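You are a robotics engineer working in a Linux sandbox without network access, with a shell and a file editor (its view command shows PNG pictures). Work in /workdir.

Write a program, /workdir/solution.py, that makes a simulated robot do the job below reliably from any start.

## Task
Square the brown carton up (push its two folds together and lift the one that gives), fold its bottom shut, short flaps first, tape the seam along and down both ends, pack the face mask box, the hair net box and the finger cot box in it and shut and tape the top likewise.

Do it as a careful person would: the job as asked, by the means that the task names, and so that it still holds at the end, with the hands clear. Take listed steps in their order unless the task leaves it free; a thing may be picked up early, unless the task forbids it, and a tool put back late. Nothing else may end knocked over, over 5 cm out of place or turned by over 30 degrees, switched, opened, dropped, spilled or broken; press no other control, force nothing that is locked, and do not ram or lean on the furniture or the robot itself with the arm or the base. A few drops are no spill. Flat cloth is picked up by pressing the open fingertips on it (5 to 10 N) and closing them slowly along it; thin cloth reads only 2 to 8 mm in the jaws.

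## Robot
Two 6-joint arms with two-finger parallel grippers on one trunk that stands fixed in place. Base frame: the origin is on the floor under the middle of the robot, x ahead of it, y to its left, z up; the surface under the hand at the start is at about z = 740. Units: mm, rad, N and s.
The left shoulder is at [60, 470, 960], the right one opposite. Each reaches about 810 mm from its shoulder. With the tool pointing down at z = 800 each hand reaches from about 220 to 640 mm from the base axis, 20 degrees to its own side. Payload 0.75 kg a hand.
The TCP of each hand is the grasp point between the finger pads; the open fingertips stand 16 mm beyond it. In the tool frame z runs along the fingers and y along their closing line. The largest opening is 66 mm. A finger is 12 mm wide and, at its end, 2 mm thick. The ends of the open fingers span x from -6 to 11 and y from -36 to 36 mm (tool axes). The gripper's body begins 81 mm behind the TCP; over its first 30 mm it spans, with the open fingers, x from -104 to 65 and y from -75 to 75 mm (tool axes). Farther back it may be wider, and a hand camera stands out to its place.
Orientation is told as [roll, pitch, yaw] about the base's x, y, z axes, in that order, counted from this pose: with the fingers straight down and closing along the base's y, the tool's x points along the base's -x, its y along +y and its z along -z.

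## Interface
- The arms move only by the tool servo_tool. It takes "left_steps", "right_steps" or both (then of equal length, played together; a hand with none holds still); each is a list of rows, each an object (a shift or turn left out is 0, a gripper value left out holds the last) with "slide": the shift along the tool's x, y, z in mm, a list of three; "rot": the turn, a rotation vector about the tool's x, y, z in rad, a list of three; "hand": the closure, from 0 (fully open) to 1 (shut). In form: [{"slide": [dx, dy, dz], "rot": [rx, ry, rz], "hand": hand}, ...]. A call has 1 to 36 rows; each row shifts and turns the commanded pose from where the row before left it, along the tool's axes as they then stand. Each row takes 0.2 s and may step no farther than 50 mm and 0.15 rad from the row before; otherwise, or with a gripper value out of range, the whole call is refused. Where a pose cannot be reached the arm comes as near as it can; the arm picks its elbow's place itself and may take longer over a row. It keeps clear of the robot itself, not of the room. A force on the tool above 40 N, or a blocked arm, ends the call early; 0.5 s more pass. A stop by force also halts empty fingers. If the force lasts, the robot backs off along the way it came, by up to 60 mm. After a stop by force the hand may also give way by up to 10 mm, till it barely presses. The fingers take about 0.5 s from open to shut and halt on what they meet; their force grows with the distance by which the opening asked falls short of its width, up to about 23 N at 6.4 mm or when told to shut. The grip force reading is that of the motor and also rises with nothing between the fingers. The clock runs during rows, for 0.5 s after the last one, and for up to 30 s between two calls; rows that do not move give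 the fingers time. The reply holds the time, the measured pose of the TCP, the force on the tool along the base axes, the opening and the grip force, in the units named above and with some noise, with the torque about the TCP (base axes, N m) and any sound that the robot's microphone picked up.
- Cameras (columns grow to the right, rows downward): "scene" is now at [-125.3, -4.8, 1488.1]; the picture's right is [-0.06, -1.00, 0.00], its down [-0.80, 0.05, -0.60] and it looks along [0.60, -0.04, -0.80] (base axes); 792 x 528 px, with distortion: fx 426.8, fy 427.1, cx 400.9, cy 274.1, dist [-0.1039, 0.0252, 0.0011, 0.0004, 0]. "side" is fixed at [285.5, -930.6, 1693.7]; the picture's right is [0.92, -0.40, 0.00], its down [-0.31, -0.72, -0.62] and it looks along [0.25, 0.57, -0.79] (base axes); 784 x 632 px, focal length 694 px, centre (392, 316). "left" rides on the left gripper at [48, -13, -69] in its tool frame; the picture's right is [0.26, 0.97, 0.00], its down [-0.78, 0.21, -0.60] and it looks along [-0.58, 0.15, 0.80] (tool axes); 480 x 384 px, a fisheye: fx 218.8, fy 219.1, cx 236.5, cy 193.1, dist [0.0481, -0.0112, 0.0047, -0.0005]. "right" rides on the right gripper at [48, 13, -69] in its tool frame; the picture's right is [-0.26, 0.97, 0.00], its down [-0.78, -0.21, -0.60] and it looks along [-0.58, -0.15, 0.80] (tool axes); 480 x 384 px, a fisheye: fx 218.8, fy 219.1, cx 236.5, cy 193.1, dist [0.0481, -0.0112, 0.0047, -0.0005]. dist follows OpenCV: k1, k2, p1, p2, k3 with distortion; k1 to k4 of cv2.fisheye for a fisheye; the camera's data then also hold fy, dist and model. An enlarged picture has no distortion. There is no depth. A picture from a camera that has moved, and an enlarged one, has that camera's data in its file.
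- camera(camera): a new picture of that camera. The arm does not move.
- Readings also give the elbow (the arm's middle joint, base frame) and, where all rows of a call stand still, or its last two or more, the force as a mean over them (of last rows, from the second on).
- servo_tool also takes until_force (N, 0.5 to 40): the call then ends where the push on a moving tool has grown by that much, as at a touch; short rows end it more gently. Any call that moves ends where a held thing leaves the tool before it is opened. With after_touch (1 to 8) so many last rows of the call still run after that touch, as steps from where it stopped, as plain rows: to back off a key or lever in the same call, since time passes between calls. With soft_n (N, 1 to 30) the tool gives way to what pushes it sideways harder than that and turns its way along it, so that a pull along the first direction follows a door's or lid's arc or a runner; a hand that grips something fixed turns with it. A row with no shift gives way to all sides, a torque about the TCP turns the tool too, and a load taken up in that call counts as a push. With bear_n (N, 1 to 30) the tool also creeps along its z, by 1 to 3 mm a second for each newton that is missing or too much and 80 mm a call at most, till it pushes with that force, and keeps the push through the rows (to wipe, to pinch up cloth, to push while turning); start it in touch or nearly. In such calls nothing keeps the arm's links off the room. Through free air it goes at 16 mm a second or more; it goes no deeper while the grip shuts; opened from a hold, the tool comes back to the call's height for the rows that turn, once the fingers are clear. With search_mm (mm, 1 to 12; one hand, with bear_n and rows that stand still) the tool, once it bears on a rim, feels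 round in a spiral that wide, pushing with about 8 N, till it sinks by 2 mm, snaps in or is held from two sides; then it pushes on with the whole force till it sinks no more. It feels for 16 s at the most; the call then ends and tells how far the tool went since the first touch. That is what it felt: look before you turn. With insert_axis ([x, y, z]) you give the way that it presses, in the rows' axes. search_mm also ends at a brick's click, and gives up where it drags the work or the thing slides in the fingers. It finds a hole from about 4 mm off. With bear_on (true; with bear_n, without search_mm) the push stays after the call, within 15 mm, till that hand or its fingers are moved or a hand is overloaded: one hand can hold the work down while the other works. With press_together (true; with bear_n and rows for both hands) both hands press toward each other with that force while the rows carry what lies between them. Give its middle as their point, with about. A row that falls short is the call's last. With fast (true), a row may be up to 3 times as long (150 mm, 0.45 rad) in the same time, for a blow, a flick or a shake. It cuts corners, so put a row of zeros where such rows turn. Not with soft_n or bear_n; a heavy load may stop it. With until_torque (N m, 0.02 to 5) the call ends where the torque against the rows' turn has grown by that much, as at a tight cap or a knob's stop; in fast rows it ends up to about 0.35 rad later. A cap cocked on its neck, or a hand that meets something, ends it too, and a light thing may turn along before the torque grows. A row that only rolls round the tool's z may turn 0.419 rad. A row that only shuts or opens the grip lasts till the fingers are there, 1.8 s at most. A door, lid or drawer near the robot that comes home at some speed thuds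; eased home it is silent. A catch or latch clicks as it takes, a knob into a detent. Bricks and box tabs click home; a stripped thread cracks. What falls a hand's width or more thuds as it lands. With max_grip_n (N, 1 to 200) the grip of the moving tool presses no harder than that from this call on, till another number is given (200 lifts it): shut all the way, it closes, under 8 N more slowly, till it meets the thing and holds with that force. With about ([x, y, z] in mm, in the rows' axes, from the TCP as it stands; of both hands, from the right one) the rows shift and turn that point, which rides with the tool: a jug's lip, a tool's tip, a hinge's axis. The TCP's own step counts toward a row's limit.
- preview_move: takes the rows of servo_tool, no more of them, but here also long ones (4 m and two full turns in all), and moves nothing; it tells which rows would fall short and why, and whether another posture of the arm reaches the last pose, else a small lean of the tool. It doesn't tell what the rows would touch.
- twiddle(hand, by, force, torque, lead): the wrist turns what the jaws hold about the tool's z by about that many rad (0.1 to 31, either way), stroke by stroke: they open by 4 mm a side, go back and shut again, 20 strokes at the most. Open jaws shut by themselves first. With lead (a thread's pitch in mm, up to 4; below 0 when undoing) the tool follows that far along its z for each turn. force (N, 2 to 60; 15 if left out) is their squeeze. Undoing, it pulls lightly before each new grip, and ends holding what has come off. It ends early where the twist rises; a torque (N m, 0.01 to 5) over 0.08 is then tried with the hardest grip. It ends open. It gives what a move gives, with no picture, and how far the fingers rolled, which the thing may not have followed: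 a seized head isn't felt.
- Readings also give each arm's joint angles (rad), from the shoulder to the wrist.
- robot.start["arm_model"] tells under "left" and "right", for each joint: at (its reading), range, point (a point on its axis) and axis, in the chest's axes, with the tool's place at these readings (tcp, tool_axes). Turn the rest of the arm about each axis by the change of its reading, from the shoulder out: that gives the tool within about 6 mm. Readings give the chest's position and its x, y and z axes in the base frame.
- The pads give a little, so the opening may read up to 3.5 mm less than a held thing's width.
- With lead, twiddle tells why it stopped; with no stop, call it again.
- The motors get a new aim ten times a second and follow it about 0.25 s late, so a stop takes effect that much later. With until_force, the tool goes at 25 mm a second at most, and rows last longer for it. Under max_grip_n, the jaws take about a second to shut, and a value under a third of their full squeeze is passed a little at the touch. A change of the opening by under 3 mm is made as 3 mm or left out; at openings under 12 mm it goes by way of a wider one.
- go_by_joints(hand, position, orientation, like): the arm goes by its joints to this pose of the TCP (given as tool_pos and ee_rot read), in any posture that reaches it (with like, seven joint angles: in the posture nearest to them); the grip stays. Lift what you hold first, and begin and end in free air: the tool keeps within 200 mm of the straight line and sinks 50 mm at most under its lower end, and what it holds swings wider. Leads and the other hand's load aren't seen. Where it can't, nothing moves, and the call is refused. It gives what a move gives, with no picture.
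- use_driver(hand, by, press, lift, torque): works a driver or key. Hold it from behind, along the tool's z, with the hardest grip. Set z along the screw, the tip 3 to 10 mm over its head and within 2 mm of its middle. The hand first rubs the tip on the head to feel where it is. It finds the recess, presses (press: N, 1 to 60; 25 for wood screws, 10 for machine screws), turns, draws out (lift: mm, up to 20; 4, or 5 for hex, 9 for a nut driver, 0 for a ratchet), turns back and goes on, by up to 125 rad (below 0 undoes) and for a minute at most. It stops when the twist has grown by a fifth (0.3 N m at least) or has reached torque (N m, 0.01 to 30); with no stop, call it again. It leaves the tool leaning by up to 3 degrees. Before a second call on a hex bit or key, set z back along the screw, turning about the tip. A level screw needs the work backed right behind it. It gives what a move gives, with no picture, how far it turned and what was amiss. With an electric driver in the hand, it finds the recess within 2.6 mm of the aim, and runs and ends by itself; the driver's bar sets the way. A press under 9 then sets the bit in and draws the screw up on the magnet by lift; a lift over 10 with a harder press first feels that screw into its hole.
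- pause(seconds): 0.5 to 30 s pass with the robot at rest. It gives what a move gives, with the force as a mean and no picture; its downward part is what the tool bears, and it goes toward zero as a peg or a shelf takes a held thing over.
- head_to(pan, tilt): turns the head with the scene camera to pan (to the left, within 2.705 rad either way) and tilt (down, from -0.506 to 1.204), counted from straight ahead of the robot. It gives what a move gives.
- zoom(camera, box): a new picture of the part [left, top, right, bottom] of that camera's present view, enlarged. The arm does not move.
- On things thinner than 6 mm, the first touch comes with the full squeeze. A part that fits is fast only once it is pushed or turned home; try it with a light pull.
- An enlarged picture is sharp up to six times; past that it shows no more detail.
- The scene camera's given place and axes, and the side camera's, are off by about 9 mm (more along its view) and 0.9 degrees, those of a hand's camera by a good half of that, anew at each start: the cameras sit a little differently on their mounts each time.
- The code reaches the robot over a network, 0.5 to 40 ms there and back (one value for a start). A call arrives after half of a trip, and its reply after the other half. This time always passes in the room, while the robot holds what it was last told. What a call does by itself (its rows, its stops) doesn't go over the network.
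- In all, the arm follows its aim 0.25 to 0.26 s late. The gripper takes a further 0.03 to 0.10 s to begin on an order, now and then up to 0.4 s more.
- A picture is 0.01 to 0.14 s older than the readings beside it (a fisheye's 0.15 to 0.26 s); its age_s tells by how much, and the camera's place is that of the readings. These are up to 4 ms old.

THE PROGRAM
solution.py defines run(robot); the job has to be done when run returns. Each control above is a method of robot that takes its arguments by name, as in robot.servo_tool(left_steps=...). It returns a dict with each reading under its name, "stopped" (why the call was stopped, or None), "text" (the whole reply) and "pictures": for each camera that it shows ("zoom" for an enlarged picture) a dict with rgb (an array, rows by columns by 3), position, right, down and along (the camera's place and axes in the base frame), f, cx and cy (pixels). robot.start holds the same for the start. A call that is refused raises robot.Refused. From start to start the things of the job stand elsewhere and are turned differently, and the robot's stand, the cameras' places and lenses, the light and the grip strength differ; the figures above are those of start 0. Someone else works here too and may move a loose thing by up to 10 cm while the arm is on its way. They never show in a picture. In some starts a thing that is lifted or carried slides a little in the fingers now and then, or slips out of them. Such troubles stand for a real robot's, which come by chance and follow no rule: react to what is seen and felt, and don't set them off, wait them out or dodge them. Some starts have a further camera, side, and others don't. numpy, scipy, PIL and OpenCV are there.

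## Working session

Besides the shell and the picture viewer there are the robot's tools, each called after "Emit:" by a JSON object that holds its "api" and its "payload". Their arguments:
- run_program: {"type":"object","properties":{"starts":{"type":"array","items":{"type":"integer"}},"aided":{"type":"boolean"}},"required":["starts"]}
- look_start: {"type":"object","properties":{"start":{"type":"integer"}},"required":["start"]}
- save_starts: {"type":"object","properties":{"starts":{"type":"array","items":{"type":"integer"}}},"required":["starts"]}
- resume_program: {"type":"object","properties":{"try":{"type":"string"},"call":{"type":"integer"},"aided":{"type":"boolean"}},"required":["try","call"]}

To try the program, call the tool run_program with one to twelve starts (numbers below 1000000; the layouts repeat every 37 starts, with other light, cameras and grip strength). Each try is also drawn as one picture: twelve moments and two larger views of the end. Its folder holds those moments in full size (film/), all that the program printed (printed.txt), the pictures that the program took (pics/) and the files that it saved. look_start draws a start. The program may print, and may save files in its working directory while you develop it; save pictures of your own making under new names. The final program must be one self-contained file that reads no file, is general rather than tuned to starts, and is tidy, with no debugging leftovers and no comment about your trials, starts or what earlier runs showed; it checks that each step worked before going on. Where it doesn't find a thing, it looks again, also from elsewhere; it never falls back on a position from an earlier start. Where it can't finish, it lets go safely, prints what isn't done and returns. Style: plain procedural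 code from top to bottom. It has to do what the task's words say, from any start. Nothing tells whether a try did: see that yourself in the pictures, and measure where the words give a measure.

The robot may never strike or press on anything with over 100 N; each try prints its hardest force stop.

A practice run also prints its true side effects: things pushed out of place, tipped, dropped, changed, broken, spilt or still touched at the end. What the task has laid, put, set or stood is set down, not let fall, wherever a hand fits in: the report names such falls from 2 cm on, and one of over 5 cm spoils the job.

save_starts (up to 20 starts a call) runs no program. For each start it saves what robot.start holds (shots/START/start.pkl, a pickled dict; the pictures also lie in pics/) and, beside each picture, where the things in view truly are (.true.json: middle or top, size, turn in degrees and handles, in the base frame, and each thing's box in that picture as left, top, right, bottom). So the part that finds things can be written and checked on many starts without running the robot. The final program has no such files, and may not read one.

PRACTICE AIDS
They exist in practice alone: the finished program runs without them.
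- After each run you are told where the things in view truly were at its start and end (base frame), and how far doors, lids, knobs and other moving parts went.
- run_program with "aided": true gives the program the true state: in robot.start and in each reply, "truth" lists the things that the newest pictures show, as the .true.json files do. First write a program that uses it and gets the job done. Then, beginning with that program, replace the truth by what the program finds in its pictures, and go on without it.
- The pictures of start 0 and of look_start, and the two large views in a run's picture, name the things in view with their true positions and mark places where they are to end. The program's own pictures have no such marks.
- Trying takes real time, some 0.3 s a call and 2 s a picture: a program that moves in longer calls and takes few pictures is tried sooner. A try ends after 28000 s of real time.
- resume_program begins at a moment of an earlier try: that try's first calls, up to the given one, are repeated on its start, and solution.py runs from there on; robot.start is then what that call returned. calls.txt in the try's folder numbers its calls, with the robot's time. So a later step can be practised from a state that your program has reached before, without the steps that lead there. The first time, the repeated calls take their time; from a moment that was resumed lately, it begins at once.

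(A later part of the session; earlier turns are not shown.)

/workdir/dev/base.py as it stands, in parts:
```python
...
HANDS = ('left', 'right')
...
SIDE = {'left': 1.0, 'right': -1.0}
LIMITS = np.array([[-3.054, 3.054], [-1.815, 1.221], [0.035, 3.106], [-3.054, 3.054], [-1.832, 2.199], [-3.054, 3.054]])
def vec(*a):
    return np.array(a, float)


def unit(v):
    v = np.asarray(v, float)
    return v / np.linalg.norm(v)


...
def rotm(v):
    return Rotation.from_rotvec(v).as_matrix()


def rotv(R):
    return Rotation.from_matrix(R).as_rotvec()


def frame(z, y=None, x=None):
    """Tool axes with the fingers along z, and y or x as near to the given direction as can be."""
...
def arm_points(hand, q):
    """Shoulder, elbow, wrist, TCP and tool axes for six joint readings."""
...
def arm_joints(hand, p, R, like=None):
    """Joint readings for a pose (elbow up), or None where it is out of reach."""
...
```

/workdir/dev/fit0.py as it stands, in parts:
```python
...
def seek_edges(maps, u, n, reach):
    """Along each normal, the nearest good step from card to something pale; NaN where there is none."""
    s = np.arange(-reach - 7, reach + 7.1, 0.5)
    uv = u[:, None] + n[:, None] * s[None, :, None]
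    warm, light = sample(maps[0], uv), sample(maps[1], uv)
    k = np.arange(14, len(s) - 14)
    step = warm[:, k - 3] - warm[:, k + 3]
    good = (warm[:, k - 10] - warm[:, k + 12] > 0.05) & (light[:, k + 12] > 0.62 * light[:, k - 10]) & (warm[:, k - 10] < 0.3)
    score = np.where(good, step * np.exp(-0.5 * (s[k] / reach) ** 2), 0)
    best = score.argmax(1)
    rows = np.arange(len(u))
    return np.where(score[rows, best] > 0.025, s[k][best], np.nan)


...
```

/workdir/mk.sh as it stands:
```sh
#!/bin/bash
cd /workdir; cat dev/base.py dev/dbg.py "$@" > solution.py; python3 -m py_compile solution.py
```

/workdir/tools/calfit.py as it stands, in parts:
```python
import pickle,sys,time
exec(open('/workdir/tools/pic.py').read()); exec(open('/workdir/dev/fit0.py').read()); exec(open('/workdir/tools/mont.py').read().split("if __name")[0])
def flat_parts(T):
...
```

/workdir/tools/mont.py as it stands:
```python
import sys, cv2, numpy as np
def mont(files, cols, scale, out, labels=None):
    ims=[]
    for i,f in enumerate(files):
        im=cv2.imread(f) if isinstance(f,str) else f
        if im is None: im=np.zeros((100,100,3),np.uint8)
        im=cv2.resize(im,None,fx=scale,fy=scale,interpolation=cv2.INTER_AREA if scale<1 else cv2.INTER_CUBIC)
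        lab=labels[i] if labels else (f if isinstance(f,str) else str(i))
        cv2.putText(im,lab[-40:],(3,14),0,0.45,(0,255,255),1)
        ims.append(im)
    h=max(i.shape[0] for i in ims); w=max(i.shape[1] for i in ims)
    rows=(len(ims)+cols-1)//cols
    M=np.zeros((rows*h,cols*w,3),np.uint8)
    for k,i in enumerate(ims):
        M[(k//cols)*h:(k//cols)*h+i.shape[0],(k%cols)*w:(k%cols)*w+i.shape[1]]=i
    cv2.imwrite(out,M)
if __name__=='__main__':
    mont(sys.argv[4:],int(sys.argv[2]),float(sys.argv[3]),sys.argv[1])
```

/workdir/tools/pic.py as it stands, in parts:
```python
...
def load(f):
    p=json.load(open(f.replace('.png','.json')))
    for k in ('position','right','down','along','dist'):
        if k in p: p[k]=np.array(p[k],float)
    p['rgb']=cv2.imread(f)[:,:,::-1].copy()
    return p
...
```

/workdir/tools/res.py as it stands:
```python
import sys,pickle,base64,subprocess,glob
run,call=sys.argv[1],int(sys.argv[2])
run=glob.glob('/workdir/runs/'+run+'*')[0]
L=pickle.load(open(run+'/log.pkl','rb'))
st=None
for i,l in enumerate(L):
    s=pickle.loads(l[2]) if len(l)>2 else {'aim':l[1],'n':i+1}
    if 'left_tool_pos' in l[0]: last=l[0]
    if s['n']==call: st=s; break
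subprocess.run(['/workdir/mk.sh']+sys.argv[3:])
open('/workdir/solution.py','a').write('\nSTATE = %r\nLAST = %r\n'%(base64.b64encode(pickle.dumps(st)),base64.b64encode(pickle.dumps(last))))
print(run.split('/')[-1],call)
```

View /workdir/view/m.png

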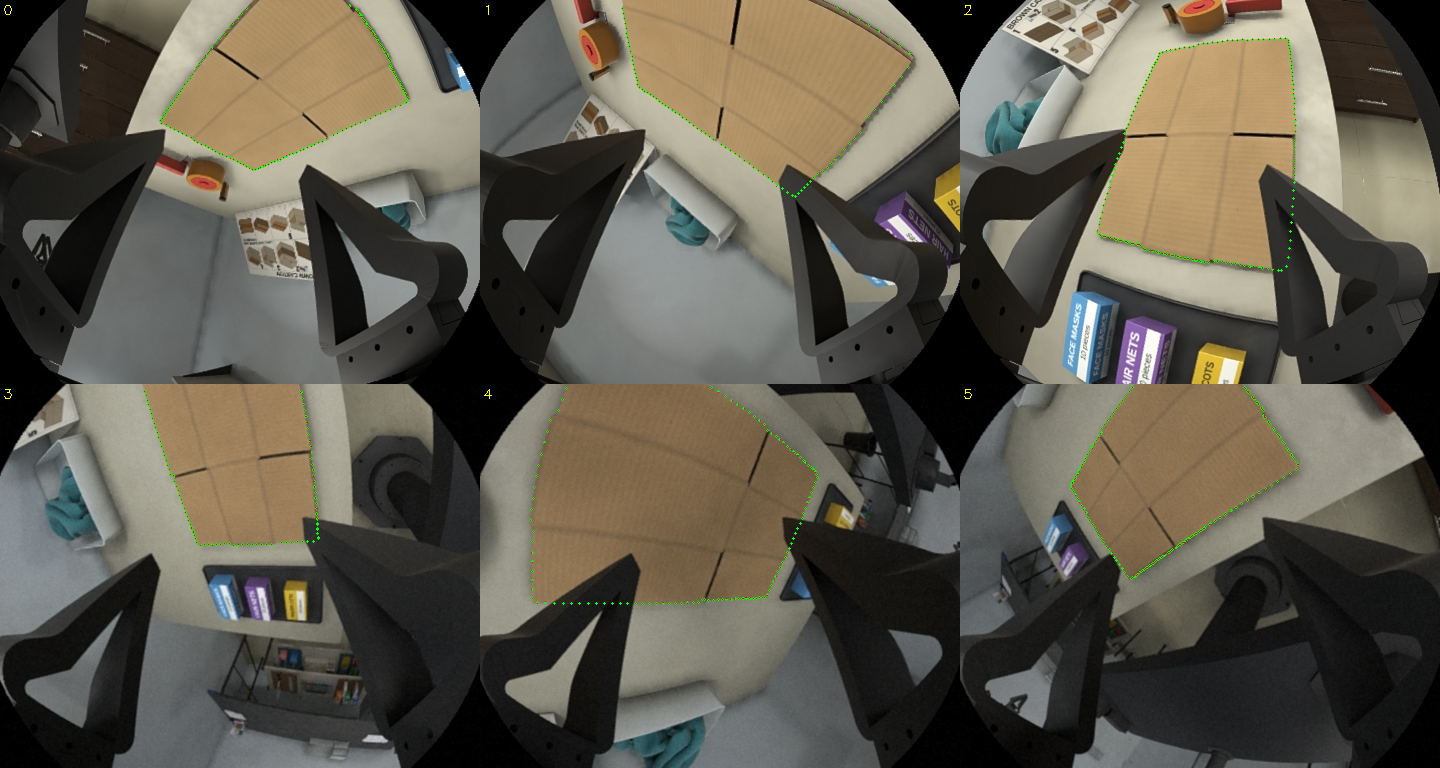

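```bash
cd /workdir; python3 - <<'E'
s=open('dev/fit0.py').read()
s=s.replace("    return np.where(score[rows, best] > 0.025, s[k][best], np.nan)","    a, b, c = (step[rows, np.clip(best + j, 0, len(k) - 1)] for j in (-1, 0, 1))\n    fine = np.clip(0.25 * (a - c) / np.minimum(a - 2 * b + c, -1e-6), -0.5, 0.5)\n    return np.where(score[rows, best] > 0.025, s[k][best] + fine, np.nan)")
open('dev/fit0.py','w').write(s)
E
python3 tools/calfit.py 020_start11 020_start36 020_start33 | tail -4
cat > tools/calmod.py <<'E'
import pickle,sys
exec(open('/workdir/tools/pic.py').read())
np.set_printoptions(suppress=True,linewidth=160)
def axes(hand,q):
    s=-SIDE[hand]; sh=vec(60,470*SIDE[hand],960); R0=rotm(Z*s*q[0]); R1=R0@rotm(Y*q[1]); el=sh+R1@vec(59.55,0,300)
    R2=R1@rotm(Y*(q[2]-math.pi/2)); wr=el+R2@vec(300,0,0); R3=R2@rotm(X*s*q[3]); R4=R3@rotm(Y*q[4])
    return [Z*s,R0[:,1],R0[:,1],R2[:,0]*s,R3[:,1],R4[:,0]*s],[sh,sh,el,wr,wr,wr]
def grav(hand,q):
    A,P=axes(hand,q); sh,el,wr,p,R=arm_points(hand,q)
    M=[(0.8,sh*.3+el*.7,1),(0.73,el*.45+wr*.55,2),(0.12,wr+R[:,2]*45,4),(0.6,p+R@vec(-10,0,-100),5)]
    return np.array([sum(np.dot(A[j],np.cross(c-P[j],-Z*9.81*m)) for m,c,k in M if k>=j)/1000 for j in range(6)])
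def test(rows,terms,show=True):
    h=rows[0][0]; G=np.array([grav(h,r[1]) for r in rows])
    feats=[terms(r[1],g) for r,g in zip(rows,G)]; n=feats[0].shape[1]
    def res(x,raw=False):
        out=[]
        for r,F in zip(rows,feats):
            _,q,ps,pic,xm,H=r[:6]
            p0,R0=arm_points(h,q)[3:]; p,R=arm_points(h,q+np.radians(F@x[6:]))[3:]
            cl=ps[1].T@(pic['position']-ps[0]); dR=R@R0.T
            e=np.r_[(p-p0)+dR@ps[1]@(cl+x[:3])-ps[1]@cl, np.degrees(rotv(dR@ps[1]@rotm(np.radians(x[3:6]))@ps[1].T))]-xm
            L=np.linalg.cholesky(np.linalg.inv(np.linalg.inv(H)*.15+np.diag([.3,.3,.3,.005,.005,.005])))
            out.append(e if raw else L.T@e)
        return np.array(out) if raw else np.r_[np.ravel(out),x[:3]/4,x[3:6]/.5,x[6:]/3]
    r=least_squares(res,np.zeros(6+n),loss='soft_l1'); e=res(r.x,True)
    if show: print(h,'cost %.0f'%r.cost,'mount',r.x[:6].round(1),'par',r.x[6:].round(2),'med',np.median(np.abs(e),0).round(2))
    return r.x,e,G
if __name__=='__main__':
  for run in sys.argv[1:]:
    D=pickle.load(open(f'runs/{run}/calfit.pkl','rb'))
    for h in HANDS:
        rows=[r for r in D if r[0]==h and r[6]>60 and r[6]>.75*r[7]]; print(run,len(rows))
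        test(rows,lambda q,g:np.eye(6))
        test(rows,lambda q,g:np.c_[np.eye(6),np.diag(g)[:,1:]])
        test(rows,lambda q,g:np.c_[np.eye(6),np.diag(g)[:,1:],np.diag(np.tanh(g/.03))[:,3:]])
E
python3 tools/calmod.py 020_start11 020_start36 020_start33
```

```text
45 right [-0.1  0.6  1.3  0.5  1.8  0.6] [ -0.8  14.9 -14.9  -7.1  -0.5   1.5] 102 122 0.15 [3.  1.1 0.7 0.2 0.5 0.1]
54 right [ 0.4 -0.3  2.2 -0.1  0.9  0.3] [-0.7  7.4 -6.7 -3.4 -5.3  3.1] 111 131 0.16 [1.  3.3 1.9 0.4 0.3 0.2]
63 right [ 0.  -0.3  2.3  0.5  0.7  2.9] [-9.6  8.  -3.8 -4.9 -2.5  2. ] 98 117 0.15 [2.9 2.3 2.6 0.4 0.5 0.2]
5.797869443893433
020_start11 34
left cost 169 mount [-2.5  3.5  3.8 -0.6  0.4 -0. ] par [-0.76  0.08 -0.77  1.17  2.25  2.62] med [3.02 1.08 1.13 0.17 0.56 0.12]
left cost 159 mount [-2.5  3.4  3.2 -0.6  0.4 -0.1] par [-0.78  0.3   0.03  1.2   2.22  2.58 -0.   -0.31 -0.09  0.78  1.3 ] med [2.73 0.98 0.95 0.18 0.53 0.09]
left cost 156 mount [-2.5  3.4  2.9 -0.6  0.4 -0. ] par [-0.78  0.52 -0.41  1.2   2.23  2.59 -0.02 -0.22 -0.19  0.29 -0.49  0.02  0.18  0.08] med [2.73 0.97 0.97 0.15 0.5  0.1 ]
020_start11 35
right cost 206 mount [ 0.3  0.1 -8.  -0.1  0.2 -0.1] par [-0.15 -0.21  0.19  0.71 -0.04 -4.69] med [2.74 1.86 1.32 0.16 0.4  0.13]
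right cost 191 mount [-0.   0.  -8.  -0.1  0.2 -0.1] par [-0.16 -0.49  0.59  0.72 -0.07 -4.71  0.04 -0.09 -0.28 -0.    1.62] med [2.85 1.54 1.15 0.18 0.37 0.12]
right cost 191 mount [-0.   0.  -8.  -0.1  0.2 -0.1] par [-0.16 -0.48  0.6   0.72 -0.07 -4.71  0.04 -0.1  -0.42 -0.15 -0.25  0.03  0.03  0.08] med [2.82 1.55 1.14 0.18 0.38 0.11]
020_start36 33
left cost 227 mount [ 5.  -0.9 -1.4 -0.1 -0.5  0.1] par [ 0.33  0.66 -0.87 -0.75  0.37 -0.86] med [1.82 1.64 1.09 0.29 0.34 0.11]
left cost 215 mount [ 5.  -1.2 -2.  -0.1 -0.5  0.1] par [ 0.33  0.67  1.04 -0.75  0.34 -0.85  0.02 -0.64 -0.07  0.96  0.79] med [1.64 1.44 0.83 0.18 0.31 0.14]
left cost 214 mount [ 4.9 -1.1 -2.  -0.1 -0.5  0.1] par [ 0.33  0.74  0.92 -0.77  0.34 -0.85  0.01 -0.6  -0.3   0.79 -1.39  0.06  0.05  0.09] med [1.66 1.45 0.84 0.18 0.28 0.14]
020_start36 34
right cost 334 mount [ 2.5  4.1 -8.2  0.  -0.4  0. ] par [ 0.53 -0.33  0.62 -0.02 -1.82  2.93] med [4.11 1.85 1.81 0.25 0.62 0.11]
right cost 255 mount [ 3.3  4.  -7.4  0.1 -0.6  0. ] par [ 0.52 -1.6   1.2  -0.02 -1.8   2.93  0.2  -0.09  0.01  0.79 -5.41] med [3.05 2.28 1.68 0.24 0.39 0.09]
right cost 249 mount [ 3.3  4.1 -7.6  0.1 -0.6  0. ] par [ 0.56 -1.62  1.48  0.   -1.79  2.96  0.21 -0.16 -0.43  0.01 -0.45  0.14  0.17 -0.21] med [2.98 2.19 1.63 0.24 0.38 0.11]
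020_start33 35
left cost 115 mount [ 0.4  1.7 -4.4  0.1 -0.7 -0.1] par [-1.18 -0.37 -0.09  3.51  0.57 -0.05] med [0.81 1.09 1.55 0.21 0.23 0.08]
left cost 111 mount [ 0.4  1.7 -4.6  0.1 -0.7 -0.1] par [-1.18 -0.8  -0.08  3.53  0.58 -0.06  0.05 -0.01 -0.2  -0.04  0.35] med [0.85 1.1  1.21 0.22 0.24 0.07]
left cost 110 mount [ 0.4  1.7 -4.7  0.1 -0.7 -0.1] par [-1.18 -0.8  -0.09  3.54  0.59 -0.06  0.05 -0.01 -0.55 -0.09 -0.7   0.07  0.02  0.06] med [0.88 1.09 1.23 0.22 0.21 0.07]
020_start33 36
right cost 395 mount [-3.   5.2  3.2  0.6 -0.2  0.1] par [ 2.34 -0.94  1.34 -5.34 -2.64  1.6 ] med [2.34 1.99 1.67 0.36 0.52 0.14]
right cost 293 mount [-3.5  5.1  5.2  0.6 -0.3  0. ] par [ 2.34 -2.17  2.08 -5.32 -2.6   1.57  0.14 -0.15  0.96  0.54  5.52] med [2.11 2.45 1.71 0.26 0.44 0.15]
right cost 290 mount [-3.6  5.   5.3  0.6 -0.3  0. ] par [ 2.35 -2.21  2.13 -5.33 -2.6   1.57  0.14 -0.16  0.9   0.96 -0.99  0.03 -0.08  0.29] med [2.12 2.52 1.67 0.26 0.44 0.15]
```

```bash
cd /workdir
python3 - <<'E'
exec(open('tools/calmod.py').read().split("if __name__")[0])
A=[];B=[];M=[]
for run in ('020_start11','020_start36','020_start33'):
    D,T,_,_=pickle.load(open(f'runs/{run}/cal.pkl','rb'))
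    lw, bw = vec(*T['brown carton left wall']['centre']), vec(*T['brown carton back wall']['centre'])
    c = lw + unit(bw - lw) * 120
    rng = np.random.default_rng(int(c[0]))
    for h in HANDS:
        Q = []
        while len(Q) < 36:
            p = c + vec(*rng.uniform(-170, 170, 2), rng.uniform(170, 330))
            z = unit(unit(c - p) + rng.normal(0, .3, 3))
            R = frame(z, y=rng.normal(0, 1, 3))
            cam = p + R @ vec(48, 0, -69)
            if np.dot(R @ vec(-.3, 0, .95), unit(c - cam)) < .95 or z[2] > -.3 or p[0] < 230: continue
            q = arm_joints(h, p, R, vec(0, 0, 0, *rng.uniform(-1.5, 1.5, 3)))
            if q is None or (q < LIMITS[:, 0] + .1).any() or (q > LIMITS[:, 1] - .1).any() or q[2] < .35: continue
            Q.append(q)
        prev=None; a=[];b=[];m=[]
        for d in D:
            if d[0]!=h: continue
            q=min(Q,key=lambda k:np.abs(k-d[1]).sum())
            if prev is not None: a.append(d[1]-q); b.append(grav(h,q)); m.append(np.sign(q-prev))
            prev=q
        a,b,m=map(np.array,(a,b,m)); o=run+h[0]
        for j in range(6):
            F=np.c_[np.ones(len(a)),b[:,j],m[:,j]]; x=np.linalg.lstsq(F,a[:,j]*1000,rcond=None)[0]; o+=' |%s %.1f'%(x.round(1),np.std(a[:,j]*1000-F@x))
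        print(o)
print(b.mean(0),b.std(0))
E
```

```text
020_start11l |[ 0.3  0.  -2. ] 2.4 |[ 14.3   1.2 -13.6] 4.9 |[-0.8  3.1 -8.1] 6.5 |[-0.9 14.4 -2.7] 4.5 |[-0.9 10.5 -2.4] 5.1 |[  0.  -10.8  -5.4] 4.3
020_start11r |[-0.6  0.  -4. ] 2.4 |[ 1.4  2.7 -9.6] 3.2 |[ 4.7  1.5 -8.8] 2.6 |[-0.2  7.3 -1.6] 3.1 |[-0.1  9.8 -2. ] 2.8 |[ -0.4 -33.8  -3.5] 4.7
020_start36l |[ 0.1  0.  -3.3] 2.5 |[  2.4   2.5 -11.1] 7.0 |[-28.   11.2  -6.5] 5.6 |[-0.5 15.3 -2.5] 5.4 |[-0.6  9.5 -2.6] 3.4 |[  0.4 -43.6  -4.6] 5.2
020_start36r |[ 0.5  0.  -3.7] 2.2 |[ 0.4  2.7 -9. ] 3.6 |[ 2.7  2.3 -7.9] 2.0 |[-0.2 15.2 -1.8] 2.0 |[ 0.2 12.9 -1.7] 2.1 |[-1.1 -4.1 -4.7] 3.1
020_start33l |[-1.   0.  -1.8] 2.4 |[ 27.6  -0.3 -12.2] 5.5 |[40.9 -8.5 -4.9] 5.3 |[ 4.7 -5.6 -3.1] 10.6 |[-0.1 10.6 -1.1] 3.8 |[-3.7 52.3 -5.8] 11.8
020_start33r |[ 0.2  0.  -2.6] 2.4 |[ 2.9  2.4 -9.2] 4.3 |[16.1 -1.9 -6.8] 2.8 |[ 0.1 12.7 -1.3] 3.5 |[ 0.5 12.3 -1.7] 2.3 |[ -0.9 -28.3  -3.1] 4.2
[ 0.          4.95448358  3.19698899 -0.01755116  0.04566473 -0.0058553 ] [0.         1.99257977 0.20677875 0.24565087 0.19733643 0.02240752]
```

```bash
cd /workdir; cp dev/base.py dev/base_v1.py; cat > dev/base.py <<'E'
import math
import numpy as np
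import cv2
from scipy.spatial.transform import Rotation
from scipy.optimize import least_squares

S = {}
HANDS = ('left', 'right')
SIDE = {'left': 1.0, 'right': -1.0}
DOWN = np.diag([-1.0, 1.0, -1.0])
X, Y, Z = np.eye(3)
TABLE = 740.0
LIMITS = np.array([[-3.054, 3.054], [-1.815, 1.221], [0.035, 3.106], [-3.054, 3.054], [-1.832, 2.199], [-3.054, 3.054]])
GIVE = np.array([0.0, 2.6, 3.0, 12.0, 11.0, 12.0]) / 1000
DRAG = np.array([3.0, 9.0, 7.0, 2.0, 2.0, 4.0]) / 1000


class Failed(Exception):
    pass


# ---------------------------------------------------------------- geometry

def vec(*a):
    return np.array(a, float)


def unit(v):
    v = np.asarray(v, float)
    return v / np.linalg.norm(v)


def rotm(v):
    return cv2.Rodrigues(np.asarray(v, float))[0]


def rotv(R):
    return Rotation.from_matrix(R).as_rotvec()


def turn(axis, deg):
    return rotm(unit(axis) * math.radians(deg))


def frame(z, y=None, x=None):
    """Tool axes with the fingers along z, and y or x as near to the given direction as can be."""
    z = unit(z)
    x = unit(np.cross(y, z)) if y is not None else unit(x - z * np.dot(x, z))
    return np.column_stack([x, np.cross(z, x), z])


def between(a, b, t):
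    return a[0] + (b[0] - a[0]) * t, a[1] @ rotm(rotv(a[1].T @ b[1]) * t)


def rows_needed(a, b, step, spin):
    return max(1, math.ceil(max(np.linalg.norm(b[0] - a[0]) / step, np.linalg.norm(rotv(a[1].T @ b[1])) / spin) - 1e-6))


def tip(p, R, off=(2.5, 0, 16)):
    """The pose that puts a point of the tool, by default the fingertips' middle, at p."""
    return np.asarray(p, float) - R @ np.array(off, float), R


# ---------------------------------------------------------------- the arms' kinematics

def arm_points(hand, q):
    """Shoulder, elbow, wrist, TCP, tool axes and joint axes for six joint angles."""
    s = -SIDE[hand]
    shoulder = vec(60, 470 * SIDE[hand], 960)
    upper = rotm(Z * s * q[0]) @ rotm(Y * q[1])
    elbow = shoulder + upper @ vec(59.55, 0, 300)
    fore = upper @ rotm(Y * (q[2] - math.pi / 2))
    wrist = elbow + fore[:, 0] * 300
    bent = fore @ rotm(X * s * q[3]) @ rotm(Y * q[4])
    R = bent @ rotm(X * s * q[5])
    tool = np.column_stack([-R[:, 2], R[:, 1], R[:, 0]])
    axes = np.array([Z * s, upper[:, 1], upper[:, 1], fore[:, 0] * s, bent[:, 1], bent[:, 0] * s])
    return shoulder, elbow, wrist, wrist + 199.8 * tool[:, 2], tool, axes


def tool_at(hand, q):
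    return arm_points(hand, q)[3:5]


def arm_joints(hand, p, R, like=None):
    """Joint angles for a pose, with the elbow up and the wrist nearest to like; None if out of reach."""
    s = -SIDE[hand]
    w = p - 199.8 * R[:, 2] - vec(60, 470 * SIDE[hand], 960)
    az, r = math.atan2(w[1], w[0]), math.hypot(w[0], w[1])
    d, a = np.linalg.norm(w), 305.85
    if not 60 < d < a + 300:
        return None
    q1 = math.atan2(r, w[2]) - math.acos((a * a + d * d - 300 ** 2) / (2 * a * d)) - 0.19595
    q2 = math.pi - math.acos((a * a + 300 ** 2 - d * d) / (2 * a * 300)) + 0.19595
    M = (rotm(Z * az) @ rotm(Y * (q1 + q2 - math.pi / 2))).T @ np.column_stack([R[:, 2], R[:, 1], -R[:, 0]])
    q4 = math.acos(np.clip(M[0, 0], -1, 1))
    both = [vec(s * az, q1, q2, s * math.atan2(k * M[1, 0], -k * M[2, 0]), k * q4, s * math.atan2(k * M[0, 1], k * M[0, 2])) for k in (1, -1)]
    return both[0] if like is None else min(both, key=lambda q: np.abs(q - like).sum())


def sag(hand, q):
    """How far the soft joints give under the weight of the arm and its load."""
    shoulder, elbow, wrist, p, R, axes = arm_points(hand, q)
    mass, centre = S['load'][hand]
    weights = [(0.8, shoulder * 0.3 + elbow * 0.7, 1), (0.73, elbow * 0.45 + wrist * 0.55, 2), (0.12, wrist + R[:, 2] * 45, 4),
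               (0.6, p + R @ vec(-10, 0, -100), 5), (mass, p + R @ centre, 5)]
    torque = np.zeros(6)
    for m, c, last in weights:
        arms = c - np.array([shoulder, shoulder, elbow, wrist, wrist, wrist])
        torque[:last + 1] += (m * 0.00981 * (arms[:, 0] * axes[:, 1] - arms[:, 1] * axes[:, 0]))[:last + 1]
    return GIVE * torque


# ---------------------------------------------------------------- readings and motion

def take(reply):
    if 'left_tool_pos' in reply:
        S['last'] = reply
    log_reply(reply)
    return reply


def read_pose(hand):
    r = S['last']
    return np.array(r[hand + '_tool_pos'], float), Rotation.from_euler('xyz', r[hand + '_ee_rot']).as_matrix() @ DOWN


def joints(hand):
    """The true joint angles: the readings with their calibrated offsets."""
    return np.delete(np.array(S['last'][hand + '_joint angles'], float), 2) + S['bias'][hand]


def pose(hand):
    return tool_at(hand, joints(hand))


def force(hand):
    return np.array(S['last'][hand + '_wrist_force'], float)


def width(hand):
    return S['last'][hand + '_grip_width']


def aim(hand):
    return tool_at(hand, S['q'][hand])


def resync(hand):
    """Takes the arm's present place as its aim, as the servo does after a stop."""
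    S['q'][hand], S['sent'][hand], S['lead'][hand] = joints(hand), read_pose(hand), np.zeros(6)


def begin(robot):
    S.update(robot=robot, last=robot.start, q={}, sent={}, lead={})
    S['bias'] = {h: np.zeros(6) for h in HANDS}
    S['mount'] = {h: np.zeros(6) for h in HANDS}
    S['load'] = {h: (0.0, np.zeros(3)) for h in HANDS}
    for h in HANDS:
        resync(h)


def drive(ways, grip=None, **options):
    """Plays equally long lists of true joint angles, allowing for offsets, sag and friction. Returns why it stopped."""
    orders = {}
    for h, way in ways.items():
        orders[h] = [S['sent'][h]]
        for q in way:
            change = q - S['q'][h]
            limit = np.maximum(DRAG, np.abs(S['lead'][h]) - 0.2 * np.abs(change).max())
            S['lead'][h], S['q'][h] = np.clip(S['lead'][h] + 2 * change, -limit, limit), q
            orders[h].append(tool_at(h, q - S['bias'][h] - sag(h, q) + S['lead'][h]))
    rows = {h: [] for h in ways}
    for k in range(len(next(iter(ways.values())))):
        n = max(rows_needed(o[k], o[k + 1], 49, 0.148) for o in orders.values())
        for h, o in orders.items():
            for i in range(n):
                (p, R), (p2, R2) = between(o[k], o[k + 1], i / n), between(o[k], o[k + 1], (i + 1) / n)
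                rows[h].append({'slide': (R.T @ (p2 - p)).tolist(), 'rot': rotv(R.T @ R2).tolist()})
    for h in ways:
        S['sent'][h] = orders[h][-1]
        if grip and h in grip:
            rows[h][0]['hand'] = float(np.clip(1 - grip[h] / 66, 0, 1))
    total = len(next(iter(rows.values())))
    size = math.ceil(total / math.ceil(total / 36))
    for first in range(0, total, size):
        reply = take(S['robot'].servo_tool(**{h + '_steps': r[first:first + size] for h, r in rows.items()}, **options))
        if reply['stopped']:
            for h in ways:
                resync(h)
            return reply['stopped']
    return None


def move(left=None, right=None, step=35, spin=0.13, rest=0, **options):
    """Takes the hands along straight lines through lists of poses (p, R), in step with each other."""
    goals = {h: list(w) for h, w in (('left', left), ('right', right)) if w is not None}
    at = {h: aim(h) for h in goals}
    ways = {h: [S['q'][h]] for h in goals}
    for k in range(max(len(w) for w in goals.values())):
        to = {h: w[min(k, len(w) - 1)] for h, w in goals.items()}
        n = max(rows_needed(at[h], to[h], step, spin) for h in goals)
        for h in goals:
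            for i in range(n):
                q = arm_joints(h, *between(at[h], to[h], (i + 1) / n), ways[h][-1])
                if q is None:
                    raise Failed('the %s hand cannot reach %s' % (h, np.round(to[h][0])))
                ways[h].append(q)
        at = to
    return drive({h: w[1:] + w[-1:] * rest for h, w in ways.items()}, **options)


def go(hand, *poses, grip=None, **options):
    return move(**{hand: poses}, grip=None if grip is None else {hand: grip}, **options)


def glide(left=None, right=None, pace=0.09, rest=0, **options):
    """Takes the arms along straight lines in joint space through lists of joint angles."""
    goals = {h: list(w) for h, w in (('left', left), ('right', right)) if w is not None}
    ways = {h: [S['q'][h]] for h in goals}
    for k in range(max(len(w) for w in goals.values())):
        legs = {h: (ways[h][-1], w[min(k, len(w) - 1)]) for h, w in goals.items()}
        n = max(1, math.ceil(max(np.abs((b - a) * vec(1, 1, 1, 0.7, 0.8, 0.7)).max() for a, b in legs.values()) / pace))
        for h, (a, b) in legs.items():
            ways[h] += [a + (b - a) * (i + 1) / n for i in range(n)]
    return drive({h: w[1:] + w[-1:] * rest for h, w in ways.items()}, **options)


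def jaws(hand, opening, **options):
    return drive({hand: [S['q'][hand]]}, grip={hand: opening}, **options)


def settle(*hands, within=1.5):
    """Nudges free hands till they rest where they are aimed."""
    for _ in range(4):
        off = [h for h in hands if np.linalg.norm(pose(h)[0] - aim(h)[0]) > within]
        if not off:
            return
        for h in off:
            S['lead'][h] = np.clip(S['lead'][h] + np.clip(arm_joints(h, *aim(h), joints(h)) - joints(h), -0.02, 0.02) * 0.9, -0.035, 0.035)
        drive({h: [S['q'][h]] * 2 for h in off})


# ---------------------------------------------------------------- cameras

def project(pic, P):
    """Pixels of base-frame points in a picture."""
    d = (np.asarray(P, float) - pic['position']) @ np.array([pic['right'], pic['down'], pic['along']]).T
    k = pic.get('dist')
    if pic.get('model') == 'fisheye':
        r = np.hypot(d[..., 0], d[..., 1]) + 1e-9
        t = np.arctan2(r, d[..., 2])
        s = t * (1 + k[0] * t ** 2 + k[1] * t ** 4 + k[2] * t ** 6 + k[3] * t ** 8) / r
        x, y = d[..., 0] * s, d[..., 1] * s
    else:
        x, y = d[..., 0] / d[..., 2], d[..., 1] / d[..., 2]
        if k is not None:
            r2 = x * x + y * y
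            s = 1 + k[0] * r2 + k[1] * r2 ** 2 + k[4] * r2 ** 3
            x, y = x * s + 2 * k[2] * x * y + k[3] * (r2 + 2 * x * x), y * s + k[2] * (r2 + 2 * y * y) + 2 * k[3] * x * y
    return np.stack([pic['cx'] + pic['f'] * x, pic['cy'] + pic.get('fy', pic['f']) * y], -1)


def rays(pic, uv):
    """Unit directions, in the base frame, of pixels."""
    uv = np.asarray(uv, float)
    flat = uv.reshape(-1, 1, 2)
    K = np.array([[pic['f'], 0, pic['cx']], [0, pic.get('fy', pic['f']), pic['cy']], [0, 0, 1]])
    if pic.get('model') == 'fisheye':
        xy = cv2.fisheye.undistortPoints(flat, K, np.array(pic['dist'], float))
    else:
        xy = cv2.undistortPoints(flat, K, np.array(pic.get('dist', np.zeros(5)), float))
    d = np.column_stack([xy.reshape(-1, 2), np.ones(len(flat))]) @ np.array([pic['right'], pic['down'], pic['along']])
    return (d / np.linalg.norm(d, axis=1, keepdims=True)).reshape(uv.shape[:-1] + (3,))


def on_level(pic, uv, z):
    d = rays(pic, uv)
    return pic['position'] + d * ((z - pic['position'][2]) / d[..., 2:])

E
cat > dev/dbg.py <<'E'

import pickle, os
LOG = []
np.set_printoptions(suppress=True, linewidth=200)
CAL = {11: {'left': ([-2.5, 3.5, 3.8, -.6, .4, 0], [-.76, .08, -.77, 1.17, 2.25, 2.62]), 'right': ([.3, .1, -8, -.1, .2, -.1], [-.15, -.21, .19, .71, -.04, -4.69])},
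       36: {'left': ([5, -.9, -1.4, -.1, -.5, .1], [.33, .66, -.87, -.75, .37, -.86]), 'right': ([2.5, 4.1, -8.2, 0, -.4, 0], [.53, -.33, .62, -.02, -1.82, 2.93])},
       33: {'left': ([.4, 1.7, -4.4, .1, -.7, -.1], [-1.18, -.37, -.09, 3.51, .57, -.05]), 'right': ([-3, 5.2, 3.2, .6, -.2, .1], [2.34, -.94, 1.34, -5.34, -2.64, 1.6])}}


def use_cal(n):
    for h in HANDS:
        S['mount'][h], S['bias'][h] = vec(*CAL[n][h][0]), np.radians(CAL[n][h][1])
        resync(h)


def log_reply(r):
    S['n'] = S.get('n', 0) + 1
    LOG.append(({k: v for k, v in r.items() if k != 'pictures'}, None, pickle.dumps({k: v for k, v in S.items() if k not in ('robot', 'last', 'pics', 'truth')})))
    if 'truth' in r:
        S['truth'] = r['truth']
    if r.get('stopped'):
        print('STOP', S['n'], r['stopped'])
    for k in r:
        if 'sound' in k or 'short' in k:
            print('NOTE', S['n'], k, r[k])


def snap(cam, box=None):
    r = take(S['robot'].camera(camera=cam) if box is None else S['robot'].zoom(camera=cam, box=[int(v) for v in box]))
    return r['pictures'][cam if box is None else 'zoom']


def truth(name=None):
    t = {x['name'].replace('brown carton ', ''): x for x in S.get('truth', [])}
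    return t if name is None else t.get(name)


def angles():
    t = truth()
    return ' '.join('%s=%.0f' % (''.join(w[0] for w in n.split()[:2]), x['now']) for n, x in sorted(t.items()) if 'now' in x)


def st(tag, hands=HANDS):
    out = '%d %s' % (S.get('n', 0), tag)
    for h in hands:
        p, R = pose(h)
        out += ' | %s p%s e%s r%.1f F%s w%.0f' % (h[0], np.round(p).astype(int), np.round(p - aim(h)[0]).astype(int), np.degrees(np.linalg.norm(rotv(R @ aim(h)[1].T))), np.round(force(h)).astype(int), width(h))
    print(' '.join(out.split()).replace('[ ', '['))


def save_log():
    pickle.dump(LOG, open('log.pkl', 'wb'))


def view(c, half=170, cam='side'):
    if 'cam_' + cam not in S:
        S['cam_' + cam] = {k: v for k, v in (S['robot'].start.get('pictures', {}).get(cam) or snap(cam)).items() if k != 'rgb'}
    u = project(S['cam_' + cam], c)
    return snap(cam, [max(0, u[0] - half), max(0, u[1] - half * 0.8), min(784, u[0] + half), min(632 if cam == 'side' else 528, u[1] + half * 0.8)])


def restore(robot):
    import base64
    S.update(pickle.loads(base64.b64decode(STATE)))
    S['robot'], S['last'] = robot, robot.start
    if 'left_tool_pos' not in robot.start:
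        S['last'] = pickle.loads(base64.b64decode(LAST))


def run(robot):
    try:
        test(robot)
    finally:
        save_log()

E
cat > dev/gun0.py <<'E'
TH = math.radians(48)
RG = frame(vec(math.cos(TH), 0, -math.sin(TH)), y=-Y)
PG = vec(-125 + 16 * math.cos(TH), -27, -16 * math.sin(TH))
ROLLER = vec(105, -57, 0)


def gunframe(t, a):
    a = math.radians(a)
    u = -Z * math.cos(a) + t * math.sin(a)
    w = np.cross(Z, t)
    return np.column_stack([u, np.cross(w, u), w])


def held(roller, G):
    return roller + G @ (PG - ROLLER), G @ RG


def gun():
    t = truth('red tape gun')
    if t:
        p, R = pose('right')
        G = R @ RG.T
        return 'gun', t['centre'], t['yaw'], t['tilt'], 'in hand', (G.T @ (vec(*t['centre']) - p) + PG).round(), (G.T @ (vec(*t['handles'][0]) - p) + PG).round()

E
cat > dev/e6.py <<'E'
def test(robot):
    begin(robot); use_cal(33)
    hub = vec(556.5, -590, 769)
    g, R = hub + PG, RG
    glide(right=[arm_joints('right', g + 120 * Z, R, vec(-0.53, 0.11, 2.32, -1.73, -0.35, -1.82))]); st('high', ['right'])
    go('right', (g + 45 * Z, R), rest=2); st('above', ['right'])
    snap('right')
    go('right', (g + 2 * Z, R), step=10, rest=2); st('at', ['right'])
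    settle('right'); st('at', ['right'])
    jaws('right', 0); st('grip %s' % S['last']['right_grasp_force'], ['right'])
    view(vec(480, -600, 800), 150); print(gun())
    S['load']['right'] = (0.35, RG.T @ -PG)
    go('right', (g + 40 * Z, R), step=8, rest=2); st('lift', ['right'])
    go('right', (g + 150 * Z, R), step=15, rest=2); st('lift', ['right'])
    view(vec(480, -600, 900), 150); print(gun(), S['last']['right_ft_torque'])
    G = gunframe(Y, -20)
    glide(right=[vec(-.3, -.3, 1.9, -1.0, -.3, -2.0), vec(0.2, -.2, 1.8, -.8, .6, .3), arm_joints('right', *held(vec(503, -420, 850), G))], pace=.06, rest=2); st('over', ['right'])
    snap('right')
    view(vec(503, -400, 900), 170); print(gun(), S['last']['right_ft_torque'])
    snap('scene')
E
./mk.sh dev/gun0.py dev/e6.py
```

```text
(no output)
```

Emit:
{"api": "run_program", "payload": {"starts": [33], "aided": true}}

```text
start 33: the program ran to its end; ended at 30 s after 17 calls; force stops 0; side effects: tape gun is still touched; picture: runs/021_start33/film.png
truly, at the start (base frame, mm): face mask box middle [591.0, 75.0, 765.0], turned -90.0 degrees; brown carton inside top [458.0, -185.0, 828.0], turned -90.0 degrees; hair net box middle [503.0, 75.0, 763.0], turned -90.0 degrees; finger cot box middle [417.0, 75.0, 761.0], turned -90.0 degrees; brown carton back bottom flap middle [409.0, -355.0, 752.0], turned to 0.0 degrees (shut 90.0, open 0.0); brown carton front bottom flap middle [409.0, -185.0, 742.0], turned to 0.0 degrees (shut 90.0, open 0.0); brown carton left bottom flap middle [413.0, -150.0, 749.0], turned to 0.0 degrees (shut 90.0, open 0.0); brown carton back wall middle [503.0, -355.0, 752.0], turned to 178.0 degrees (shut 90.0, open 0.0); brown carton left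 wall middle [503.0, -150.0, 749.0], turned to 2.0 degrees (shut 90.0, open 0.0); brown carton back top flap middle [597.0, -355.0, 752.0], turned to 0.0 degrees (shut 90.0, open 0.0); brown carton front top flap middle [597.0, -185.0, 742.0], turned to 0.0 degrees (shut 90.0, open 0.0); brown carton left top flap middle [593.0, -150.0, 749.0], turned to 0.0 degrees (shut 90.0, open 0.0); order tray middle [503.0, 75.0, 745.0], turned -90.0 degrees; red tape gun middle [523.0, -600.0, 769.0], turned 0.0 degrees
truly, at the end (base frame, mm): face mask box middle [591.0, 75.0, 765.0], turned -90.0 degrees; brown carton inside top [458.0, -185.0, 828.0], turned -90.0 degrees; hair net box middle [503.0, 75.0, 763.0], turned -90.0 degrees; finger cot box middle [417.0, 75.0, 761.0], turned -90.0 degrees; red tape gun middle [531.0, -413.0, 992.0], turned -38.0 degrees; brown carton back wall middle [503.0, -355.0, 752.0], turned to 178.0 degrees (shut 90.0, open 0.0); brown carton back top flap middle [597.0, -355.0, 752.0], turned to 0.0 degrees (shut 90.0, open 0.0); brown carton back bottom flap middle [409.0, -355.0, 752.0], turned to 0.0 degrees (shut 90.0, open 0.0); brown carton front top flap middle [597.0, -185.0, 742.0], turned to 0.0 degrees (shut 90.0, open 0.0); brown carton left wall middle [503.0, -150.0, 749.0], turned to 2.0 degrees (shut 90.0, open 0.0); brown carton front bottom flap middle [409.0, -185.0, 742.0], turned to 0.0 degrees (shut 90.0, open 0.0); brown carton left top flap middle [593.0, -150.0, 749.0], turned to 0.0 degrees (shut 90.0, open 0.0); order tray middle [503.0, 75.0, 745.0], turned -90.0 degrees; brown carton left bottom flap middle [413.0, -150.0, 749.0], turned to 0.0 degrees (shut 90.0, open 0.0)
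truly, parts that move: brown carton back bottom flap turns from 90 (shut) to 0 (open) degrees: 0 at the start, 0 to 0 on the way, 0 at the end; brown carton front bottom flap turns from 90 (shut) to 0 (open) degrees: 0 at the start, 0 to 0 on the way, 0 at the end; brown carton left bottom flap turns from 90 (shut) to 0 (open) degrees: 0 at the start, 0 to 0 on the way, 0 at the end; brown carton back wall turns from 90 (shut) to 0 (open) degrees: 178 at the start, 178 to 178 on the way, 178 at the end; brown carton left wall turns from 90 (shut) to 0 (open) degrees: 2 at the start, 2 to 2 on the way, 2 at the end; brown carton back top flap turns from 90 (shut) to 0 (open) degrees: 0 at the start, 0 to 0 on the way, 0 at the end; brown carton front top flap turns from 90 (shut) to 0 (open) degrees: 0 at the start, 0 to 0 on the way, 0 at the end; brown carton left top flap turns from 90 (shut) to 0 (open) degrees: 0 at the start, 0 to 0 on the way, 0 at the end
1 high | r p[447 -613 881] e[4 4 4] r1.1 F[1 1 1] w66
2 above | r p[447 -613 803] e[5 4 1] r1.1 F[0 -1 3] w66
4 at | r p[448 -614 763] e[5 3 4] r1.0 F[-1 3 2] w66
7 at | r p[442 -617 758] e[0 0 -1] r0.2 F[1 -1 0] w66
8 grip 33.1 | r p[442 -616 758] e[0 1 -1] r0.4 F[1 1 0] w22
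('gun', [523.0, -603.0, 769.0], 0.0, 0, 'in hand', array([-33., -14.,  -1.]), array([-127.,  -32.,   -1.]))
10 lift | r p[446 -615 799] e[3 2 2] r1.2 F[2 -2 -6] w22
11 lift | r p[443 -614 906] e[1 3 -1] r1.0 F[0 0 -8] w22
('gun', [524.0, -600.0, 883.0], 0.0, 27, 'in hand', array([-34., -14., -35.]), array([-118.,  -30.,    7.])) [-0.12, 0.44, 0.0]
14 over | r p[515 -372 1069] e[0 2 2] r0.7 F[-1 0 -3] w22
('gun', [531.0, -413.0, 992.0], -38.0, 112, 'in hand', array([-28., -13., -28.]), array([-115.,  -29.,    6.])) [0.27, 0.12, 0.08]
```

```bash
cd /workdir; python3 - <<'E'
import glob,cv2
exec(open('tools/mont.py').read().split("if __name__")[0])
f=sorted(glob.glob('runs/021*/pics/0*zoom.png'))+sorted(glob.glob('runs/021*/pics/0*right.png'))[-1:]
mont([cv2.resize(cv2.imread(x),(600,480),interpolation=cv2.INTER_AREA) for x in f],2,1,'view/m.png')
E
cat > tools/sh.py <<'E'
import glob,cv2,sys
exec(open('/workdir/tools/mont.py').read().split("if __name__")[0])
run,cols,w=sys.argv[1],int(sys.argv[2]),int(sys.argv[3])
fs=[f for f in sorted(glob.glob(f'/workdir/runs/{run}*/pics/*.png')) if not f.split('/')[-1].startswith('000') and (len(sys.argv)<5 or any(k in f.split('/')[-1] for k in sys.argv[4:]))]
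ims=[cv2.imread(x) for x in fs]
mont([cv2.resize(i,(w,int(w*i.shape[0]/i.shape[1])),interpolation=cv2.INTER_AREA) for i in ims],cols,1,'/workdir/view/m.png',[f.split('/')[-1] for f in fs]); print(len(fs))
E
```

```text
(no output)
```

View /workdir/view/m.png

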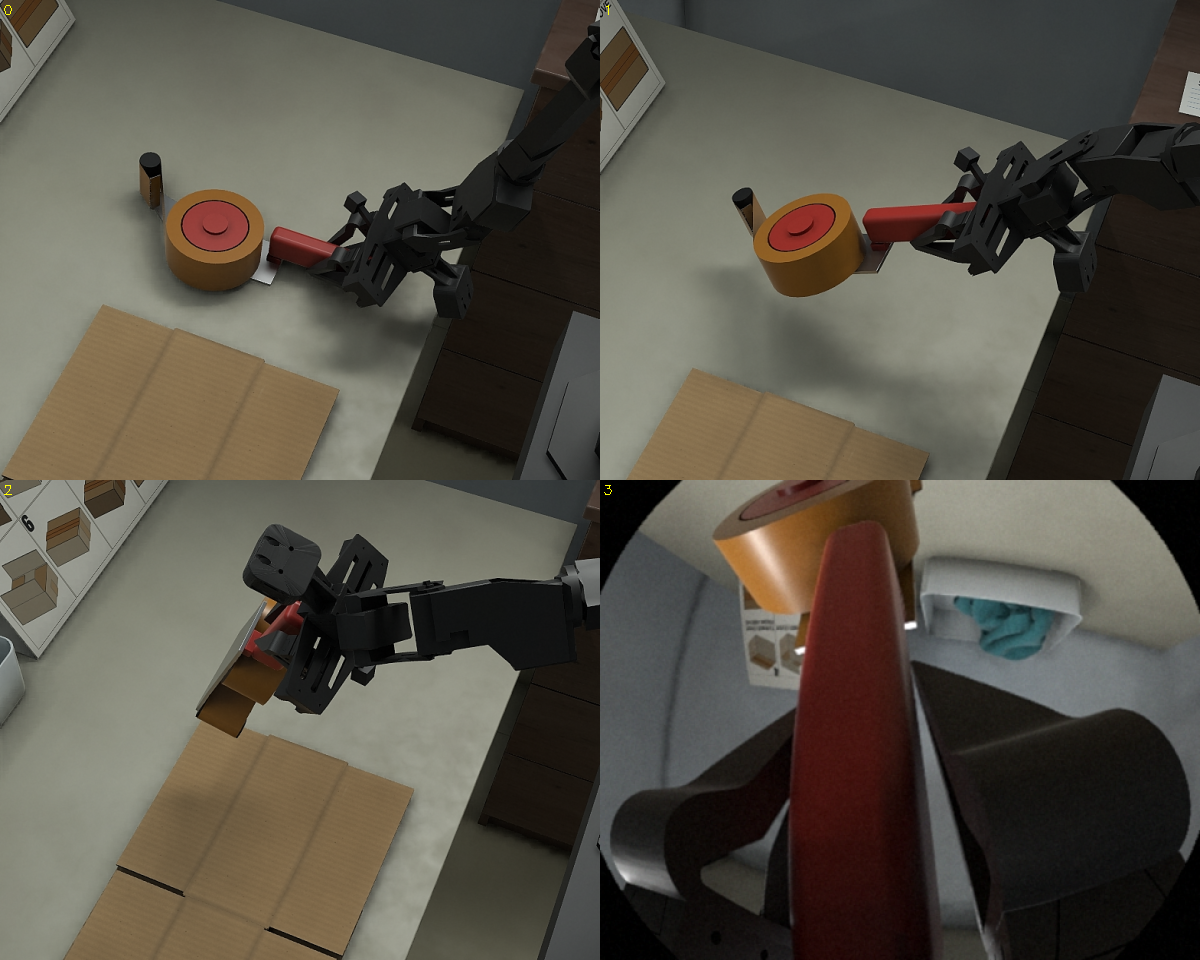

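```bash
cd /workdir; cat > dev/gun0.py <<'E'
ROLLER = vec(105, -57, 0)


def gunframe(t, a):
    a = math.radians(a)
    u = -Z * math.cos(a) + t * math.sin(a)
    w = np.cross(Z, t)
    return np.column_stack([u, np.cross(w, u), w])


def held(roller, G):
    return roller + G @ (S['PG'] - ROLLER), G @ S['RG']


def roller():
    p, R = pose('right')
    return (p + R @ S['RG'].T @ (ROLLER - S['PG'])).round().astype(int).tolist()


def in_hand(update=False):
    t = truth('red tape gun')
    if not t:
        return None
    p, R = pose('right')
    G = R @ S['RG'].T
    c, h = G.T @ (vec(*t['centre']) - p) + S['PG'], G.T @ (vec(*t['handles'][0]) - p) + S['PG']
    d = c - h
    pitch, yaw = math.degrees(math.atan2(-d[2], math.hypot(d[0], d[1]))), math.degrees(math.atan2(d[1], d[0])) - 10.3
    if update:
        M = turn(Y, pitch)
        S['PG'] = vec(-127.5, -27, 0) + M.T @ (S['PG'] - h)
        S['RG'] = M.T @ S['RG']
    return 'slip', (h - vec(-127.5, -27, 0)).round().tolist(), round(pitch), round(yaw)

E
cat > dev/e7.py <<'E'
def test(robot):
    restore(robot)
    TH = math.radians(48)
    S['RG'] = frame(vec(math.cos(TH), 0, -math.sin(TH)), y=-Y)
    S['PG'] = vec(-125 + 16 * math.cos(TH), -27, -16 * math.sin(TH))
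    snap('right'); print(in_hand(True), S['PG'], in_hand())
    S['load']['right'] = (0.45, S['RG'].T @ -S['PG'])
    G = gunframe(Y, -15)
    look = lambda tag: (view(vec(503, -350, 800), 110), st('%s %s %s' % (tag, roller(), in_hand()), ['right']))
    move(left=[tip(vec(560, -130, 820), frame((0, -.7, -1), y=X))], right=[held(vec(503, -400, 790), G)], rest=2, grip={'left': 0})
    go('left', tip(vec(560, -130, 744), frame((0, -.7, -1), y=X)), step=15, rest=2); st('hold')
    settle('right'); look('over')
    go('right', held(vec(503, -400, 760), G), step=5, rest=2); look('down')
    for y in (-380, -350, -300):
        go('right', held(vec(503, y, 760), G), step=6, rest=2); look('drag')
    snap('scene')
    go('right', held(vec(503, -280, 800), G), step=6, rest=2); look('up')
    snap('left')
    print([k for k in truth()])
E
sed -i 's/^DRAG = .*/DRAG = np.array([1.5, 6.0, 5.0, 1.5, 1.5, 3.0]) \/ 1000/' dev/base.py; python3 tools/res.py 021 14 dev/gun0.py dev/e7.py
```

```text
021_start33 14
```

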